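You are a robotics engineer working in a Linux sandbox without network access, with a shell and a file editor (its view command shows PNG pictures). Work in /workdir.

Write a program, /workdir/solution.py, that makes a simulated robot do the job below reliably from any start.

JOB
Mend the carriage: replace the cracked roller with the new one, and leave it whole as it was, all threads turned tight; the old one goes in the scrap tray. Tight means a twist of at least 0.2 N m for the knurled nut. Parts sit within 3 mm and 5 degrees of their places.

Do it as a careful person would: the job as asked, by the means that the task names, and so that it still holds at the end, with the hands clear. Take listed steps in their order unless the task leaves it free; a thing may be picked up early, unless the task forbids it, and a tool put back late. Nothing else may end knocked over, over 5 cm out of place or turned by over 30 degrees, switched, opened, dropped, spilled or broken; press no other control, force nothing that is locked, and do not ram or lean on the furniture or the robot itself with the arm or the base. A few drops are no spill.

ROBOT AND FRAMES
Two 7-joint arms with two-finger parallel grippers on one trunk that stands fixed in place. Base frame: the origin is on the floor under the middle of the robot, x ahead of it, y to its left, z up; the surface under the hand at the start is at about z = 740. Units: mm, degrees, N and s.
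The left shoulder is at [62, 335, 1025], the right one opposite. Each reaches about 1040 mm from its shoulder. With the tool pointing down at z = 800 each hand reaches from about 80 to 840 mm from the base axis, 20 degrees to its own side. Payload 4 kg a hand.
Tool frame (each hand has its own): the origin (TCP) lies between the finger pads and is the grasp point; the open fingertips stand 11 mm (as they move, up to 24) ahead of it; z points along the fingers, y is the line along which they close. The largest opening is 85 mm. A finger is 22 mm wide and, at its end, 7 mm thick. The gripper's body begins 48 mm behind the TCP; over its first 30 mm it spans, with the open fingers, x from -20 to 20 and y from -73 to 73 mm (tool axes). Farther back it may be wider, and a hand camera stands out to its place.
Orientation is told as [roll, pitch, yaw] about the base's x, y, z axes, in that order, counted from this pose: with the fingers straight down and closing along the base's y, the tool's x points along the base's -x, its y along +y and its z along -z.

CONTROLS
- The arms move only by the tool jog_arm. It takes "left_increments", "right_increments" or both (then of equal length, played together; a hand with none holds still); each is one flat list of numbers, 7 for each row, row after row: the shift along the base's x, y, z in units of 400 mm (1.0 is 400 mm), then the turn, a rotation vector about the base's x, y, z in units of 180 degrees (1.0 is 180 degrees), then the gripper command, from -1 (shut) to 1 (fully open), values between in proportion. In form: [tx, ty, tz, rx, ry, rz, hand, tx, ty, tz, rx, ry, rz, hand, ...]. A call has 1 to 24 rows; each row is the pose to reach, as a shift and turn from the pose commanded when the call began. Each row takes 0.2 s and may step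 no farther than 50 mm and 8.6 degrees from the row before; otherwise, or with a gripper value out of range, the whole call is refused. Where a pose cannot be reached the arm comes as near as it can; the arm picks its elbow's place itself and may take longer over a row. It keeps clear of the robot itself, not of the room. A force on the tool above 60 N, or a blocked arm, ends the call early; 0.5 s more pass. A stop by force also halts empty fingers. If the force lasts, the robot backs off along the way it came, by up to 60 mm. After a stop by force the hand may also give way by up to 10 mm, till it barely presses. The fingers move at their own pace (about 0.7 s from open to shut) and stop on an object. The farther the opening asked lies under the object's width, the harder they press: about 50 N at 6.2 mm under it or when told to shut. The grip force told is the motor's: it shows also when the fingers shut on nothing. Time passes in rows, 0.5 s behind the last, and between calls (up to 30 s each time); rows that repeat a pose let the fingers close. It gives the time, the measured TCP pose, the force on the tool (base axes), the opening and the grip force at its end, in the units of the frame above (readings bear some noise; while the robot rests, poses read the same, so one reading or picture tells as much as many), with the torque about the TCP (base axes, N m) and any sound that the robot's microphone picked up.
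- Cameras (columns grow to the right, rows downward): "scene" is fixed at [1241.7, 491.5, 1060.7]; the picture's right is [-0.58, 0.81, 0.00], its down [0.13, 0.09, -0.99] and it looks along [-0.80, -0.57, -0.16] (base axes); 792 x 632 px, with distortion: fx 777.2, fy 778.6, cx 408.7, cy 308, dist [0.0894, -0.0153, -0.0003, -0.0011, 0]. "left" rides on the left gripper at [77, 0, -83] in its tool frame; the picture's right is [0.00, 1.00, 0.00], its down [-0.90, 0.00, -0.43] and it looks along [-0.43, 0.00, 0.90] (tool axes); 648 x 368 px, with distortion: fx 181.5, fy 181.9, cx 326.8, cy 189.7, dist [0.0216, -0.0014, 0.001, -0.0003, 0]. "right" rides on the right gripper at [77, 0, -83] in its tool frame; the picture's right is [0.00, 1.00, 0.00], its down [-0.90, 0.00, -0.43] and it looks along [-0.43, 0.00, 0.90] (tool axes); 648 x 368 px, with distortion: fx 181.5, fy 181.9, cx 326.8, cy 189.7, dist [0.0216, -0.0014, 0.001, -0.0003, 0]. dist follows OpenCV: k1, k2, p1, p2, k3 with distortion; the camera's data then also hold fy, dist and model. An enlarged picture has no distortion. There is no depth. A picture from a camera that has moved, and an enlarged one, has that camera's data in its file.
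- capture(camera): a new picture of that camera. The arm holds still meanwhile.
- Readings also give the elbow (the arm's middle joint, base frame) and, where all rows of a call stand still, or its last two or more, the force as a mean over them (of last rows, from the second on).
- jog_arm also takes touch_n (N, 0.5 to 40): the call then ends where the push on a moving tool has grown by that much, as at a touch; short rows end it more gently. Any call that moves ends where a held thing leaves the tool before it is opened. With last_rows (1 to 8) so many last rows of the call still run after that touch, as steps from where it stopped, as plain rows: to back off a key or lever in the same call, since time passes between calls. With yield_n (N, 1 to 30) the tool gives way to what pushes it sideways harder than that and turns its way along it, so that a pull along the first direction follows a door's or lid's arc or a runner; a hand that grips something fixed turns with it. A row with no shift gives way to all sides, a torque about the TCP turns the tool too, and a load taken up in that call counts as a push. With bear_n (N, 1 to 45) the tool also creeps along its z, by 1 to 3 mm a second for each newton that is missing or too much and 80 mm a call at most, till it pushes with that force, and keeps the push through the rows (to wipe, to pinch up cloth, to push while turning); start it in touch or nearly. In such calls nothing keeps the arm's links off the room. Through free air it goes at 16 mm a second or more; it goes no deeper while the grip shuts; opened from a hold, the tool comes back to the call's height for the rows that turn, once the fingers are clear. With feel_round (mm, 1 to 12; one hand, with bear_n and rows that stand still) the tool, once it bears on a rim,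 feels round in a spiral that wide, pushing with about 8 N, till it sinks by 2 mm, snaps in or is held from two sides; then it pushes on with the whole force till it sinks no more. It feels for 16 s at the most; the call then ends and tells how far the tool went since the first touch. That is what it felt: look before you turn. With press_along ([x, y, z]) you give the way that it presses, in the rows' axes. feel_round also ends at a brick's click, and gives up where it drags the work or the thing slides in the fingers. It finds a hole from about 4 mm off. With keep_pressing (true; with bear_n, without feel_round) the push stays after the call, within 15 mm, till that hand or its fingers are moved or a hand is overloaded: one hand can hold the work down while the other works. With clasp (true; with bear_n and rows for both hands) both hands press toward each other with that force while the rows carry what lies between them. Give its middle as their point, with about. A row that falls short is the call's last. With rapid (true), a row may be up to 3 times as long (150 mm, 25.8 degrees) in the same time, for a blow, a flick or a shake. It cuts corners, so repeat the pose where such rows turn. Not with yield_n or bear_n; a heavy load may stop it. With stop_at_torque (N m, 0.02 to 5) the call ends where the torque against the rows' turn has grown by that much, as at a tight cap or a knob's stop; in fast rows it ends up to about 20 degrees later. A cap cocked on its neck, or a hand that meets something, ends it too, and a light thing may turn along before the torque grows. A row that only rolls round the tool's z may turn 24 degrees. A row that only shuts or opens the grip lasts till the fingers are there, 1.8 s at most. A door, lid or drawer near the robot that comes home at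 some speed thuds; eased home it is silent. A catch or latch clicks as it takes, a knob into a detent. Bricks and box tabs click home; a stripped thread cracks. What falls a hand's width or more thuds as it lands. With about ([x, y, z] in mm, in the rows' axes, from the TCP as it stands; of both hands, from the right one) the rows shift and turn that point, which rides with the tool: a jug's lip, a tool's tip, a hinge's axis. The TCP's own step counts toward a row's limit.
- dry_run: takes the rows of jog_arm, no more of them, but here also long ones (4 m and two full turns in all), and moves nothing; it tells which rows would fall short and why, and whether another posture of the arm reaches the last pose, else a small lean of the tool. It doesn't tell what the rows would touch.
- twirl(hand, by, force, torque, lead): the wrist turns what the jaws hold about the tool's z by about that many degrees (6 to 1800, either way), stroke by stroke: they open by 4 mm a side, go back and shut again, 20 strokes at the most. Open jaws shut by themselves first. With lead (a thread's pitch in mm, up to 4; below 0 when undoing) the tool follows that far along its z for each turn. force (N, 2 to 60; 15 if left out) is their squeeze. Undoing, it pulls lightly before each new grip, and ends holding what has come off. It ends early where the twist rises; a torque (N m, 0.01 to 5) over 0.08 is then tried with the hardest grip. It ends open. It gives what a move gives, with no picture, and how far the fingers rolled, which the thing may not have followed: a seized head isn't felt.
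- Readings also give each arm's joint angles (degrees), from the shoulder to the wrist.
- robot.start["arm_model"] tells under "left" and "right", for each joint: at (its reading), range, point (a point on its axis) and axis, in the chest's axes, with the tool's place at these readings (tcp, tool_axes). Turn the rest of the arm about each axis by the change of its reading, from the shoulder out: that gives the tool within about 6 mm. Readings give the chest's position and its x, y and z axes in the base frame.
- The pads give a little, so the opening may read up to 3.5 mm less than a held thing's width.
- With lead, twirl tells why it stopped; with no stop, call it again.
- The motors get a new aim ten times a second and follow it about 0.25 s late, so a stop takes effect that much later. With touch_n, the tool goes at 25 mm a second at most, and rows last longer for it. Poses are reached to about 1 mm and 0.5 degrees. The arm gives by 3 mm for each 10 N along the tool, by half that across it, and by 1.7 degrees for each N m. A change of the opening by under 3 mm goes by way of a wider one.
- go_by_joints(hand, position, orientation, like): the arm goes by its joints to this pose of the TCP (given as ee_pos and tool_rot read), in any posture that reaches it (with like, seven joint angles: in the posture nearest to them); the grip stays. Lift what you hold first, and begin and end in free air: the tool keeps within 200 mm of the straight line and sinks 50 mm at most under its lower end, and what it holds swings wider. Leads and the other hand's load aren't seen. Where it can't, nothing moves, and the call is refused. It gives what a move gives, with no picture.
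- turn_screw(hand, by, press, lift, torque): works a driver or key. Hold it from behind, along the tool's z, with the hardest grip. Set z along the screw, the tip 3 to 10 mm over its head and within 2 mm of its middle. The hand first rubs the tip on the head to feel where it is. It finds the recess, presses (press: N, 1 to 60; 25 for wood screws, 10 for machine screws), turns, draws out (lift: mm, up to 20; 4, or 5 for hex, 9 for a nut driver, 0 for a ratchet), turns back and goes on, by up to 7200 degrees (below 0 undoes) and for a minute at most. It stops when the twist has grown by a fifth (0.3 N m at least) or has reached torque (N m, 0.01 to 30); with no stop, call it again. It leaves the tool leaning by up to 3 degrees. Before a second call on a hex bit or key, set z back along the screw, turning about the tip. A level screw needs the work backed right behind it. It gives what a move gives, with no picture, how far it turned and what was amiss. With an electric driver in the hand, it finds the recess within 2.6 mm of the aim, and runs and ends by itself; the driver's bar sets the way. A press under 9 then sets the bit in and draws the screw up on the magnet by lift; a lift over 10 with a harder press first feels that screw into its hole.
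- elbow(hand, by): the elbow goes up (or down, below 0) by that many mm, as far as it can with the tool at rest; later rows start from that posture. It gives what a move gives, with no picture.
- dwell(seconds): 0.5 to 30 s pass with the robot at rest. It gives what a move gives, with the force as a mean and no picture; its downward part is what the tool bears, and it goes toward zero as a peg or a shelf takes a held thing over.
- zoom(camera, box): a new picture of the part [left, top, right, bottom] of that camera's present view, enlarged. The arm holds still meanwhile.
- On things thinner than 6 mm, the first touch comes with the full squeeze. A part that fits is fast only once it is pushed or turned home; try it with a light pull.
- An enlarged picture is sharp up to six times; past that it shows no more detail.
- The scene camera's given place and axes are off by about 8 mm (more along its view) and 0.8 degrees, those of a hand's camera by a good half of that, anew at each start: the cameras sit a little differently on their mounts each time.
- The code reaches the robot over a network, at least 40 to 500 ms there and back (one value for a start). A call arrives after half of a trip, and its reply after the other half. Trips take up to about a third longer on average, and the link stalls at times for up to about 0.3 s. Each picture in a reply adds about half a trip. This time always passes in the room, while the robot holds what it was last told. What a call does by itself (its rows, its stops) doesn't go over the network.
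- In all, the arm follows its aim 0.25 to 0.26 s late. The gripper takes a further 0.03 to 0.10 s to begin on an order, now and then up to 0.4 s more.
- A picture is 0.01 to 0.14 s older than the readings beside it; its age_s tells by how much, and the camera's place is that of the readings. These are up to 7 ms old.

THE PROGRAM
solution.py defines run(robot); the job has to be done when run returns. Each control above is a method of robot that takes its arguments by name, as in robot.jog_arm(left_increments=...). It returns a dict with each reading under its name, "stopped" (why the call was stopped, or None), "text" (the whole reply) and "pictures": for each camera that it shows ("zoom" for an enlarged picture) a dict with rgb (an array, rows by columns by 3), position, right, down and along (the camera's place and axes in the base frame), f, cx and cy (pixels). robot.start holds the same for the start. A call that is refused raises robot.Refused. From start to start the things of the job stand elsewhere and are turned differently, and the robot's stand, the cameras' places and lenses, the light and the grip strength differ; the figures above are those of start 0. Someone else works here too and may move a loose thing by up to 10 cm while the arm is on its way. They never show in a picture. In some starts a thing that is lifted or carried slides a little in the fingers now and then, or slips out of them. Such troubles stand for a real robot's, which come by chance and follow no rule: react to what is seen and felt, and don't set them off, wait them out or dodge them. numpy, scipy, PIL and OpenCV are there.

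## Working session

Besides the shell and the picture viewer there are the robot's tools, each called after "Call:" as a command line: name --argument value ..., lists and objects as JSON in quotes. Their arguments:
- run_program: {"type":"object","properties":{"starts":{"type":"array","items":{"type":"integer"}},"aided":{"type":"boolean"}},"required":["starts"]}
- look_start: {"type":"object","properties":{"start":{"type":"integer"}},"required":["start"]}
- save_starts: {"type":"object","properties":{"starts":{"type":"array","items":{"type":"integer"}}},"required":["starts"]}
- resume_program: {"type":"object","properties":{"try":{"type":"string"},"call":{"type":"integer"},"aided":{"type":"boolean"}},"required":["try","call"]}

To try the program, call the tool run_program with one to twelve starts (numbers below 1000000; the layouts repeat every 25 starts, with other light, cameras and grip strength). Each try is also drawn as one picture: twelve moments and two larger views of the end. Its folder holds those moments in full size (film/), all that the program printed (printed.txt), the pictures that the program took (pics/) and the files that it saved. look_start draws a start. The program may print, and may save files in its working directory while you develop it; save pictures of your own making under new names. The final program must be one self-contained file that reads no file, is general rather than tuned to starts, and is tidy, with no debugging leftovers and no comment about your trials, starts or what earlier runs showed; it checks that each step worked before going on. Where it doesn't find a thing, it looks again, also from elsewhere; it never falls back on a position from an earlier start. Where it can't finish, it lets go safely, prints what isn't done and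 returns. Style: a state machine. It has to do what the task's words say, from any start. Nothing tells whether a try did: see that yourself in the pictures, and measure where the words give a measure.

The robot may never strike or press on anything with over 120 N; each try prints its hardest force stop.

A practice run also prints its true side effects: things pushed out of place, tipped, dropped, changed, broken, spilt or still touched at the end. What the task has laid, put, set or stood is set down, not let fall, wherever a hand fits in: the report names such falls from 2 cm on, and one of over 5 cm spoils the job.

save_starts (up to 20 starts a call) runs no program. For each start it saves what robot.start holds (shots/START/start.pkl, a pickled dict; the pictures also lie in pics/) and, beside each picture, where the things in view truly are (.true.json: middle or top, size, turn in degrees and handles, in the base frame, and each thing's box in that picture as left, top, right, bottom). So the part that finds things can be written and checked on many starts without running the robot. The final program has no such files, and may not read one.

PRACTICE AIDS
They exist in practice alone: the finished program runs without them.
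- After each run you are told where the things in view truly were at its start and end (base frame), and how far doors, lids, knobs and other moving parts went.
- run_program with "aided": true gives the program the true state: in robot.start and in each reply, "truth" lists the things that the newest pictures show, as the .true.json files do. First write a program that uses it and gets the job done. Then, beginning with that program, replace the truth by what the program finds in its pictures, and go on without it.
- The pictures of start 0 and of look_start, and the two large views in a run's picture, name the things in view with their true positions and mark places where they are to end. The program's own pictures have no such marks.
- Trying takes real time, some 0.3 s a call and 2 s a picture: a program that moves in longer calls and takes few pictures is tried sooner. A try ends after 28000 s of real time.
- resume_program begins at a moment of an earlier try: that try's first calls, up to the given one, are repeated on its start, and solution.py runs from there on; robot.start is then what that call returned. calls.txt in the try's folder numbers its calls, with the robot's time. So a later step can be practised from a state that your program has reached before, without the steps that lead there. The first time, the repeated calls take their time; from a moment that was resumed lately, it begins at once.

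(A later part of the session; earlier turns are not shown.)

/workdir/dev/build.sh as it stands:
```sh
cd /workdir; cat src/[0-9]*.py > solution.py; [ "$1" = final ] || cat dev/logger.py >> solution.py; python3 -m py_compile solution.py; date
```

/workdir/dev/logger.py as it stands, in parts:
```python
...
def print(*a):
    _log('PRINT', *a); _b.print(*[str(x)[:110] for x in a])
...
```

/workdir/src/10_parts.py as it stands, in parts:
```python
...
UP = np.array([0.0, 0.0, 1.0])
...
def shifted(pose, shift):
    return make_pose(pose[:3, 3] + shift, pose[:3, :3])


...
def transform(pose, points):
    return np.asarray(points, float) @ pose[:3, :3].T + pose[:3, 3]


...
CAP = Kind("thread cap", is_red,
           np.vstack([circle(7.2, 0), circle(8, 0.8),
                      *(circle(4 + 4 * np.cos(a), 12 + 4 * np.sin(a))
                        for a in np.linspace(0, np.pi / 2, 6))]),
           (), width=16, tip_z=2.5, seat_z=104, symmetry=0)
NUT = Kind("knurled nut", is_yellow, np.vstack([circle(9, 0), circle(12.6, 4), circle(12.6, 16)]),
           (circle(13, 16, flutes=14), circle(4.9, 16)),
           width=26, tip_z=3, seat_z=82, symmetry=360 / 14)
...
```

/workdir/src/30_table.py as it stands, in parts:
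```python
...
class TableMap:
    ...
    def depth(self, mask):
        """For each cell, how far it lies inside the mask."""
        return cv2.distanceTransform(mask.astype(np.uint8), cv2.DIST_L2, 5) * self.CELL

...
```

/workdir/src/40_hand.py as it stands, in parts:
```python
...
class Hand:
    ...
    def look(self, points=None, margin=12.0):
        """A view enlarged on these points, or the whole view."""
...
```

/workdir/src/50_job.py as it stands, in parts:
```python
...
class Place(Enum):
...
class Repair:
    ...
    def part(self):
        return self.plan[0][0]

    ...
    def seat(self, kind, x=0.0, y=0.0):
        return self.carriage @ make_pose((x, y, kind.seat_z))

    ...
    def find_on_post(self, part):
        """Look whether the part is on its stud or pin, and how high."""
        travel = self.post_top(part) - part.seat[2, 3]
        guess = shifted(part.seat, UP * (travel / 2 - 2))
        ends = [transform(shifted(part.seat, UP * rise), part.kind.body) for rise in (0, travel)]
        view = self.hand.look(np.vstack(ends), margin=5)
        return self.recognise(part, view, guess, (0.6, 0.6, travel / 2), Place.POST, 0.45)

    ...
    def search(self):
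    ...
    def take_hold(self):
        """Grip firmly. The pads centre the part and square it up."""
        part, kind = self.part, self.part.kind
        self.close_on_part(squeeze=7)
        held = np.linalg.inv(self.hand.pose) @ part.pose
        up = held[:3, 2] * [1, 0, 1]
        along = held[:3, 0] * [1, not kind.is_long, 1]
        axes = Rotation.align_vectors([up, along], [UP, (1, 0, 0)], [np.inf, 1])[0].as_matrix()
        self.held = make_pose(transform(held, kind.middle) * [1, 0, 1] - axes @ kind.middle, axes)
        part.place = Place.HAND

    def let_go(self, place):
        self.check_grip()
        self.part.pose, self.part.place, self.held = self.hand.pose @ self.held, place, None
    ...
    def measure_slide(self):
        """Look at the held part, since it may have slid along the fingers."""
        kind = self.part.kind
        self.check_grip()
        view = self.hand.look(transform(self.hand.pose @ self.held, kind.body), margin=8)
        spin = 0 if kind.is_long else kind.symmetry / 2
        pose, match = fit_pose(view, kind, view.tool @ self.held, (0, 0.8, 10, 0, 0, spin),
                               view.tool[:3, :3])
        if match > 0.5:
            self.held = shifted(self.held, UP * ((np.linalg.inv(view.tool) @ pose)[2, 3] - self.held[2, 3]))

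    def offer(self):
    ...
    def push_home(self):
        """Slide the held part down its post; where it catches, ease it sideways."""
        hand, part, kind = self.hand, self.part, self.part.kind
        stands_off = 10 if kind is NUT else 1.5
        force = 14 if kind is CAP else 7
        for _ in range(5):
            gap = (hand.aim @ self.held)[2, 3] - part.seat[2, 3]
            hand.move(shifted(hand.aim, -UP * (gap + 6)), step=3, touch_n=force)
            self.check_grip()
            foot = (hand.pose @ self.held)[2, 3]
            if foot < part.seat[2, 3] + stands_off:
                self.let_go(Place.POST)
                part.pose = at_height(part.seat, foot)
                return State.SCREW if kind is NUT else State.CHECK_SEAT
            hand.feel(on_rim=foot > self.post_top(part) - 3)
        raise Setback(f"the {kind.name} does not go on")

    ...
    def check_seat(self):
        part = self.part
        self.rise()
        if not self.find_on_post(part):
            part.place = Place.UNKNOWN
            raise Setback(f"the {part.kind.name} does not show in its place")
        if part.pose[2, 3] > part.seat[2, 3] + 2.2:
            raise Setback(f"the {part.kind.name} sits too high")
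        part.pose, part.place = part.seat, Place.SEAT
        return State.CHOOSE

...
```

```bash
cd /workdir/runs && cat > /workdir/dev/held.py <<'E'
import sys,re
for d in sys.argv[1:]:
    print('==',d)
    st='';last=None;out=[]
    for l in open(d+'/log.txt'):
        if l.startswith('STATE'): st=l.strip()[6:]
        m=re.search(r'#(\d+).*HELD \[(.*?)\] tilt (\S+)',l)
        if m:
            v=[float(x) for x in m.group(2).split()];t=float(m.group(3))
            key=' '.join(st.split()[1:-2])+st.split()[-1]
            if last is None or key!=last[0]: out.append([key,[]])
            if last is None or key!=last[0] or max(abs(a-b) for a,b in zip(v,last[1]))>1.6 or abs(t-last[2])>1.5:
                out[-1][1].append(f'#{m.group(1)}{st.split()[0][:4]}{v}t{t:g}'.replace(', ',' '));last=(key,v,t)
    for k,o in out: print(k,' '.join(o)[:400])
E
python3 ../dev/held.py 007_start4 007_start8 007_start9
```

```text
== 007_start4
thread capTABLE #30lift[-0.7 0.4 0.8]t0
knurled nutTABLE #92unsc[-0.1 -0.2 0.2]t0
belt clampTABLE #178lift[-0.1 0.4 -0.2]t0 #182park[-0.4 -0.5 1.8]t0
coverTABLE #191lift[-0.1 0.3 -0.2]t0 #195park[-0.4 0.4 2.1]t0
brass collarTABLE #205lift[0.0 0.4 0.4]t0
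cracked rollerTRAY #219lift[0.6 0.1 -0.4]t1
new rollerSEAT #238lift[0.0 0.0 -0.2]t0
brass collarSEAT #259lift[0.6 -0.1 -0.8]t0
coverSEAT #277lift[-0.4 -0.3 0.6]t0 #281offe[-0.8 0.1 2.9]t0
== 007_start8
thread capTABLE #31lift[-0.6 0.2 0.9]t1
knurled nutTABLE #87unsc[-0.2 0.0 0.2]t0
belt clampTABLE #173lift[0.0 -0.3 -0.5]t0
coverTABLE #186lift[-0.5 0.5 -0.4]t0
brass collarTABLE #200lift[-0.4 -0.1 -0.0]t0
cracked rollerTRAY #213lift[0.1 -0.0 -0.0]t0
new rollerSEAT #231lift[-0.0 -0.4 -0.2]t0
brass collarSEAT #251lift[-0.0 0.2 0.7]t0
coverSEAT #266lift[0.1 -0.3 -0.2]t0
belt clampSEAT #282lift[0.8 0.3 -0.3]t0
knurled nutSEAT #297lift[0.6 0.0 -0.5]t0
thread capSEAT #429lift[0.0 0.1 0.6]t0
== 007_start9
thread capTABLE #30lift[0.4 -0.0 0.4]t0
knurled nutTABLE #87unsc[0.1 -0.1 0.2]t0 #162park[-0.2 -0.0 2.9]t1 #164park[-0.4 -0.2 0.7]t0
belt clampTABLE #175lift[-0.2 -0.1 -0.5]t0
coverTABLE #189lift[0.4 -0.4 -0.4]t0
brass collarTABLE #203lift[-0.1 -0.3 0.3]t0
cracked rollerTRAY #216lift[0.4 -0.3 -0.3]t0 #218scra[0.3 0.1 2.8]t0 #223scra[0.5 -0.6 0.2]t0
new rollerSEAT #234lift[0.5 0.1 0.7]t0
brass collarSEAT #266lift[0.5 -0.1 -0.1]t0 #268offe[0.6 0.1 2.2]t0 #270offe[0.8 -0.2 -0.5]t0
coverSEAT #285lift[0.6 -0.6 0.3]t0
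belt clampSEAT #301lift[0.7 -0.1 0.5]t0
knurled nutSEAT #321lift[0.7 0.1 0.5]t0
thread capSEAT #438lift[0.3 -0.0 0.5]t0 #469offe[-1.4 0.3 2.3]t1 #485lift[1.5 -0.3 -0.0]t0 #505push[-0.8 -0.0 1.2]t0
```

```bash
cd /workdir/runs/007_start9; n=$(grep -n "STATE offer thread cap" log.txt | head -1 | cut -d: -f1); sed -n "$n,\$p" log.txt | grep -v dry_run | sed 's/stopped in row/st/; s/(right hand): the force on the tool changed by as much as was asked.*lin/TOUCH/' | cut -c1-230 | head -90
```

```text
STATE offer thread cap HAND SEAT
  #440 jog_a  t 925.4 [ 696.7 -107.2  893.8] [  0.   -0.3 129. ] F [0.3 1.2 0.2] w 16.0 24.2 HELD [0.1 0.3 0.5] tilt 0 
  #441 zoom 50 {'camera': 'right', 'box': [304, 206, 352, 261]}
    FIT thread cap [ 697.1 -108.3  877. ] yaw -140.7 lean 0.2 moved [0.1 0.1 0.5] q 0.93 col 0.99 err [ 0.1 -0.3  1. ] 40.0 0
  #442 jog_a  t 927.4 [ 696.8 -106.7  881.2] [  0.   -0.3 129. ] F [ 1.4 -0.4  0.6] w 16.0 23.6 HELD [-0.3  0.   0.4] tilt 0 
STATE push_home thread cap HAND SEAT
  #443 jog_a {'touch_n': 14} t 929.4 [ 696.7 -105.5  869.9] [ -0.2  -0.2 129. ] F [-3.4 -1.6  9.8] w 16.0 24.5 HELD [ 1.3 -0.   0.1] tilt 0 
  #444 jog_a  t 930.9 [ 696.5 -105.7  870. ] [ -0.2  -0.2 129. ] F [ 0.6 -0.2  0.6] w 27.8 0.1  ['heard: snap']
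STATE check_seat thread cap POST SEAT
  #445 jog_a  t 933.1 [ 696.9 -106.8  902.3] [ -0.2  -0.2 129. ] F [ 0.  -0.2 -0.5] w 27.8 0.0  
  #446 zoom 51 {'camera': 'right', 'box': [311, 190, 351, 233]}
    FIT thread cap [ 697.6 -107.2  854.3] yaw -0.1 lean 0.0 moved [ 0.6 -0.1 -0.2] q 0.99 col 0.98 err [ 0.6 -0.2  1.3] 40.0 0
PRINT check_seat: the thread cap sits too high
STATE recover thread cap POST SEAT
  #447 jog_a  t 934.7 [ 696.9 -106.8  902.2] [ -0.2  -0.2 129. ] F [ 0.  -0.4 -0.4] w 27.8 0.0  
  #448 jog_a  t 935.9 [ 696.9 -106.8  902.2] [ -0.2  -0.2 129. ] F [-0.7 -0.5  0.3] w 27.8 0.1  
STATE choose thread cap POST SEAT
STATE grasp thread cap POST SEAT
  #450 jog_a  t 938.2 [ 697.7 -107.7  918.6] [ -0.2  -0.2 129.5] F [-0.2 -0.3  0.1] w 27.8 0.1  
  #451 jog_a  t 940.2 [ 697.2 -107.   893.5] [ -0.2  -0.2 129.5] F [ 0.3 -0.9  0.1] w 27.8 0.0  
  #452 jog_a {'touch_n': 6} t 941.9 [ 697.  -107.2  873.1] [ -0.2  -0.3 129.5] F [ 0.  -0.6  1. ] w 27.8 0.0  
  #453 jog_a  t 943.4 [ 697.2 -106.7  873.1] [ -0.2   0.2 129.5] F [ 0.4  0.  -0.4] w 15.8 28.3  
STATE push_home thread cap HAND SEAT
  #454 jog_a {'touch_n': 14} t 944.6 [ 697.2 -106.7  873.1] [ -0.3   0.2 129.6] F [-4.6  0.1  9.5] w 15.8 27.5 HELD [-0.6  0.5  1.3] tilt 0 
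  #455 jog_a {'bear_n': 8, 'press_along': [0, 0, -1], 'yield_n': 2} t 946.5 [ 697.1 -106.7  873.1] [ -0.5   0.3 129.5] F [-1.5 -0.6  8.4] w 15.8 27.7 HELD [-0.6  0.4  1.3] tilt 0 
  #456 jog_a {'touch_n': 14} t 947.7 [ 697.1 -106.8  873.1] [ -0.6   0.4 129.6] F [-5.9 -1.8 19.8] w 15.8 27.1 HELD [-0.7  0.4  1.3] tilt 0 
  #457 jog_a {'bear_n': 8, 'press_along': [0, 0, -1], 'yield_n': 2} t 949.5 [ 697.1 -106.9  873. ] [ -0.6   0.2 129.7] F [2.  1.3 7.9] w 15.8 24.0 HELD [-0.7  0.4  1.2] tilt 0 
  #458 jog_a {'touch_n': 14} t 950.8 [ 697.1 -106.9  872.9] [ -0.8   0.2 129.7] F [-0.9 -0.2 17. ] w 15.8 24.4 HELD [-0.7  0.4  1.1] tilt 0 
  #459 jog_a {'bear_n': 8, 'press_along': [0, 0, -1], 'yield_n': 2} t 952.6 [ 697.1 -106.9  872.9] [ -0.7   0.2 129.6] F [2.3 0.6 7.1] w 15.8 24.7 HELD [-0.7  0.4  1.1] tilt 0 
  #460 jog_a {'touch_n': 14} t 953.8 [ 697.1 -106.9  872.8] [ -0.8   0.2 129.6] F [-1.5 -0.1 16. ] w 15.8 24.2 HELD [-0.7  0.4  1. ] tilt 0 
  #461 jog_a {'bear_n': 8, 'press_along': [0, 0, -1], 'yield_n': 2} t 955.7 [ 697.1 -106.9  872.7] [ -0.6   0.2 129.6] F [3.2 1.7 7.8] w 15.8 24.6 HELD [-0.7  0.3  0.9] tilt 0 
  #462 jog_a {'touch_n': 14} t 956.9 [ 697.2 -106.8  872.7] [ -0.6   0.2 129.7] F [-2.8 -1.1 18.4] w 15.8 24.4 HELD [-0.7  0.5  0.9] tilt 0 
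  #463 jog_a {'bear_n': 8, 'press_along': [0, 0, -1], 'yield_n': 2} t 958.7 [ 697.2 -106.9  872.7] [ -0.6   0.2 129.7] F [3.1 1.8 7.9] w 15.8 24.1 HELD [-0.7  0.4  0.9] tilt 0 
PRINT push_home: the thread cap does not go on
STATE recover thread cap HAND SEAT
  #464 jog_a  t 960.2 [ 697.2 -106.9  872.7] [ -0.6   0.2 129.7] F [1.2 0.2 7.6] w 15.8 24.0 HELD [-0.7  0.4  0.9] tilt 0 
  #465 jog_a  t 962.2 [ 694.8 -106.9  894.3] [  0.    0.  129.6] F [-0.8  0.4  0. ] w 15.8 24.2 HELD [-0.4 -0.1  1.5] tilt 0 ['heard: pop']
STATE choose thread cap HAND SEAT
STATE offer thread cap HAND SEAT
  #467 jog_a  t 964.0 [ 694.  -107.4  888.6] [  0.5  -0.1 129.6] F [-0.5  0.3 -0.1] w 15.8 25.0 HELD [-0.9 -0.4  0.8] tilt 1 
  #468 zoom 52 {'camera': 'right', 'box': [304, 205, 352, 259]}
    FIT thread cap [ 694.3 -108.2  871. ] yaw -0.1 lean 0.6 moved [0.1 0.1 1. ] q 1.01 col 0.98 err [ 0.3 -1.2  2. ] 39.0 1
  #469 jog_a  t 965.9 [ 694.8 -107.3  879.1] [  0.3   0.  129.6] F [-0.4 -0.9  4.2] w 15.8 24.1 HELD [-1.4  0.3  2.3] tilt 1 
  #470 jog_a  t 967.0 [ 695.5 -107.2  878.3] [  0.2   0.  129.6] F [1.5 0.1 2.4] w 15.8 25.1 HELD [-1.1  0.2  1.5] tilt 1 
  #471 jog_a  t 968.2 [ 695.6 -107.3  878.4] [  0.3  -0.1 129.6] F [2.4 1.3 1.2] w 15.8 24.0 HELD [-1.2  0.2  1.6] tilt 1 
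  #472 jog_a  t 969.2 [ 695.6 -107.3  878.6] [  0.5  -0.1 129.6] F [2.  1.  1.4] w 15.8 24.6 HELD [-1.2  0.1  1.8] tilt 1 
  #473 jog_a  t 970.2 [ 694.8 -106.5  879.8] [  0.1   0.5 129.6] F [-0.9  0.   0.5] w 15.8 24.5 HELD [-0.3  0.1  2. ] tilt 1 
STATE push_home thread cap HAND SEAT
  #474 jog_a {'touch_n': 14} t 972.8 [ 697.  -106.9  871.2] [ -0.2   0.6 129.6] F [0.4 0.  1.1] w 15.8 24.2 HELD [-0.7  0.1  1.4] tilt 1 ['heard: snap', "st 7 TOUCH"]
  #475 jog_a  t 973.8 [ 695.4 -106.5  871.3] [  0.3   0.1 129.1] F [-0.2  0.4 -0.3] w 28.0 0.1  
STATE check_seat thread cap POST SEAT
  #476 jog_a  t 975.9 [ 696.1 -107.2  901.4] [  0.3   0.1 129.1] F [-0.4  0.6  0.9] w 28.0 0.1  
  #477 zoom 53 {'camera': 'right', 'box': [310, 191, 350, 234]}
    FIT thread cap [ 697.3 -107.2  853.5] yaw -0.1 lean 0.0 moved [ 0.2 -0.1 -1. ] q 1.00 col 0.98 err [ 0.3 -0.2  1.5] 38.0 0
STATE choose thread cap SEAT SEAT
STATE grasp thread cap TABLE SEAT
  #479 jog_a  t 980.4 [668.2 -45.6 902.3] [   0.4    0.2 -148. ] F [-0.2  0.  -0.4] w 32.2 0.0  
  #480 jog_a  t 983.4 [655.2 -19.  811.5] [   0.4    0.  -110.3] F [-0.9  0.2  0.1] w 32.2 0.1  
  #481 zoom 54 {'camera': 'right', 'box': [304, 175, 349, 224]}
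    FIT thread cap [655.7 -17.6 748. ] yaw -0.1 lean 0.0 moved [-0.3 -0.2  0. ] q 1.00 col 0.98 err [-0.3 -1.6 -0. ] -180.0 0
  #482 jog_a  t 985.8 [655.  -17.6 785.2] [   0.4   -0.1 -110.3] F [-0.1 -0.2 -1. ] w 32.2 0.1  
  #483 jog_a {'touch_n': 6} t 987.4 [655.  -18.5 766. ] [   0.4   -0.1 -110.3] F [ 0.  -0.4  0.6] w 32.2 0.0  
  #484 jog_a  t 989.1 [655.1 -18.6 765.8] [   0.4    0.  -110.3] F [-0.2 -0.2  0.6] w 16.0 26.6  
STATE lift thread cap HAND SEAT
  #485 jog_a {'touch_n': 25} t 990.4 [655.2 -18.6 781.8] [   0.5    0.  -110.3] F [ 0.1  0.5 -0.2] w 16.0 27.8 HELD [ 1.5 -0.3 -0. ] tilt 0 
STATE choose thread cap HAND SEAT
STATE offer thread cap HAND SEAT
  #487 jog_a  t 994.0 [ 641.5 -109.1  894. ] [   0.3    0.2 -120.5] F [-0.8  0.5 -0.2] w 16.0 28.0 HELD [1.3 0.1 0.2] tilt 0 
  #488 zoom 55 {'camera': 'right', 'box': [304, 205, 352, 260]}
    FIT thread cap [ 642.4 -108.6  876.4] yaw -10.4 lean 0.3 moved [-0.1  0.   0.2] q 0.59 col 0.98 err [-0.6 -1.6  0.4] 173.0 0
  #489 jog_a  t 995.9 [ 641.4 -109.4  882.4] [   0.3    0.2 -120.5] F [ 0.  -0.4  0.2] w 16.0 28.0 HELD [ 1.6  0.1 -0.2] tilt 0 
  #490 jog_a  t 996.9 [ 641.5 -109.3  882.4] [   0.3    0.2 -120.5] F [-0.6 -0.1 -0.2] w 16.0 28.0 HELD [ 1.5  0.  -0.2] tilt 0 
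  #491 jog_a  t 997.9 [ 641.8 -107.7  882.1] [   0.3    0.2 -120.5] F [-0.5 -0.3 -0.6] w 16.0 28.3 HELD [ 0.8  0.1 -0.5] tilt 0 
  #492 jog_a  t 999.0 [ 641.8 -107.5  882.8] [   0.    -0.3 -120.5] F [ 0.4 -0.1 -0.2] w 16.0 28.1 HELD [0.8 0.3 0.2] tilt 0 
  #493 jog_a  t 1000.0 [ 642.5 -108.4  882.7] [   0.    -0.3 -120.5] F [-0.1  0.2 -0.1] w 16.0 28.4 HELD [0.9 0.6 0.1] tilt 0 
STATE push_home thread cap HAND SEAT
  #494 jog_a {'touch_n': 14} t 1002.0 [ 642.4 -108.4  870.2] [   0.2   -0.1 -120.5] F [-3.5 -0.8  9.2] w 16.0 27.4 HELD [ 1.7  0.1 -0.4] tilt 0 
  #495 jog_a  t 1003.9 [ 642.3 -108.5  870.3] [   0.1   -0.1 -120.5] F [ 1.3 -0.3  0. ] w 27.9 0.1  ['heard: snap']
STATE check_seat thread cap POST SEAT
  #496 jog_a  t 1006.1 [ 641.5 -108.2  901.5] [   0.2   -0.1 -120.5] F [ 0.2  0.7 -0.5] w 27.9 0.1  
  #497 zoom 56 {'camera': 'right', 'box': [312, 189, 352, 232]}
    FIT thread cap [ 643.5 -106.4  854.2] yaw -0.1 lean 0.0 moved [ 0.5  0.6 -0.2] q 1.00 col 0.98 err [ 0.5 -0.4  1.2] 173.0 0
PRINT check_seat: the thread cap sits too high
STATE recover thread cap POST SEAT
  #498 jog_a  t 1007.6 [ 641.4 -108.2  901.3] [   0.2   -0.1 -120.5] F [-0.1 -0.7 -0.5] w 27.9 0.0  
  #499 jog_a  t 1008.9 [ 641.4 -108.2  901.3] [   0.2   -0.1 -120.5] F [ 0.1 -0.3  0.7] w 27.9 0.1  
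STATE choose thread cap POST SEAT
STATE grasp thread cap POST SEAT
  #501 jog_a  t 1011.4 [ 643.3 -106.4  918.4] [   0.2   -0.1 -129.9] F [ 0.5 -0.1 -0.4] w 27.9 0.0  
  #502 jog_a  t 1013.4 [ 643.5 -106.6  892.6] [   0.2   -0.1 -129.9] F [ 0.1 -1.   0. ] w 27.9 0.0  
```

```bash
cd /workdir && python3 - <<'E'
import re
p='src/50_job.py';s=open(p).read()
s=s.replace("""        if match > 0.5:
            self.held = shifted(self.held, UP * ((np.linalg.inv(view.tool) @ pose)[2, 3] - self.held[2, 3]))
""","""        slide = (np.linalg.inv(view.tool) @ pose)[2, 3] - self.held[2, 3]
        if match > 0.5 and abs(slide) > 3.2:
            self.held = shifted(self.held, UP * slide)
""")
s=s.replace("""        stands_off = 10 if kind is NUT else 1.5
        force = 14 if kind is CAP else 7
""","""        stands_off = 11.5 if kind is NUT else 3.5
        force = 18 if kind is CAP else 7
""")
s=s.replace("-UP * (gap + 6)), step=3, touch_n=force)","-UP * (gap + 7)), step=3, rest=2, touch_n=force)")
s=s.replace("part.seat[2, 3] + 2.2:","part.seat[2, 3] + 3:").replace("(0.6, 0.6, travel / 2)","(0.3, 0.3, travel / 2)")
s=s.replace("""        part.place = Place.HAND

""","""        part.place = Place.HAND
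        self.hand.look(transform(self.hand.pose @ self.held, kind.body), margin=8)

""")
open(p,'w').write(s)
p='src/30_table.py';s=open(p).read()
s=s.replace("cv2.DIST_L2, 5) * self.CELL","cv2.DIST_L2, 5).clip(max=1e3) * self.CELL")
open(p,'w').write(s)
E
sh dev/build.sh; nproc; free -g | head -2
```

```text
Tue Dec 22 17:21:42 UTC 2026
2
               total        used        free      shared  buff/cache   available
Mem:               3           0           3           0           0           3
```

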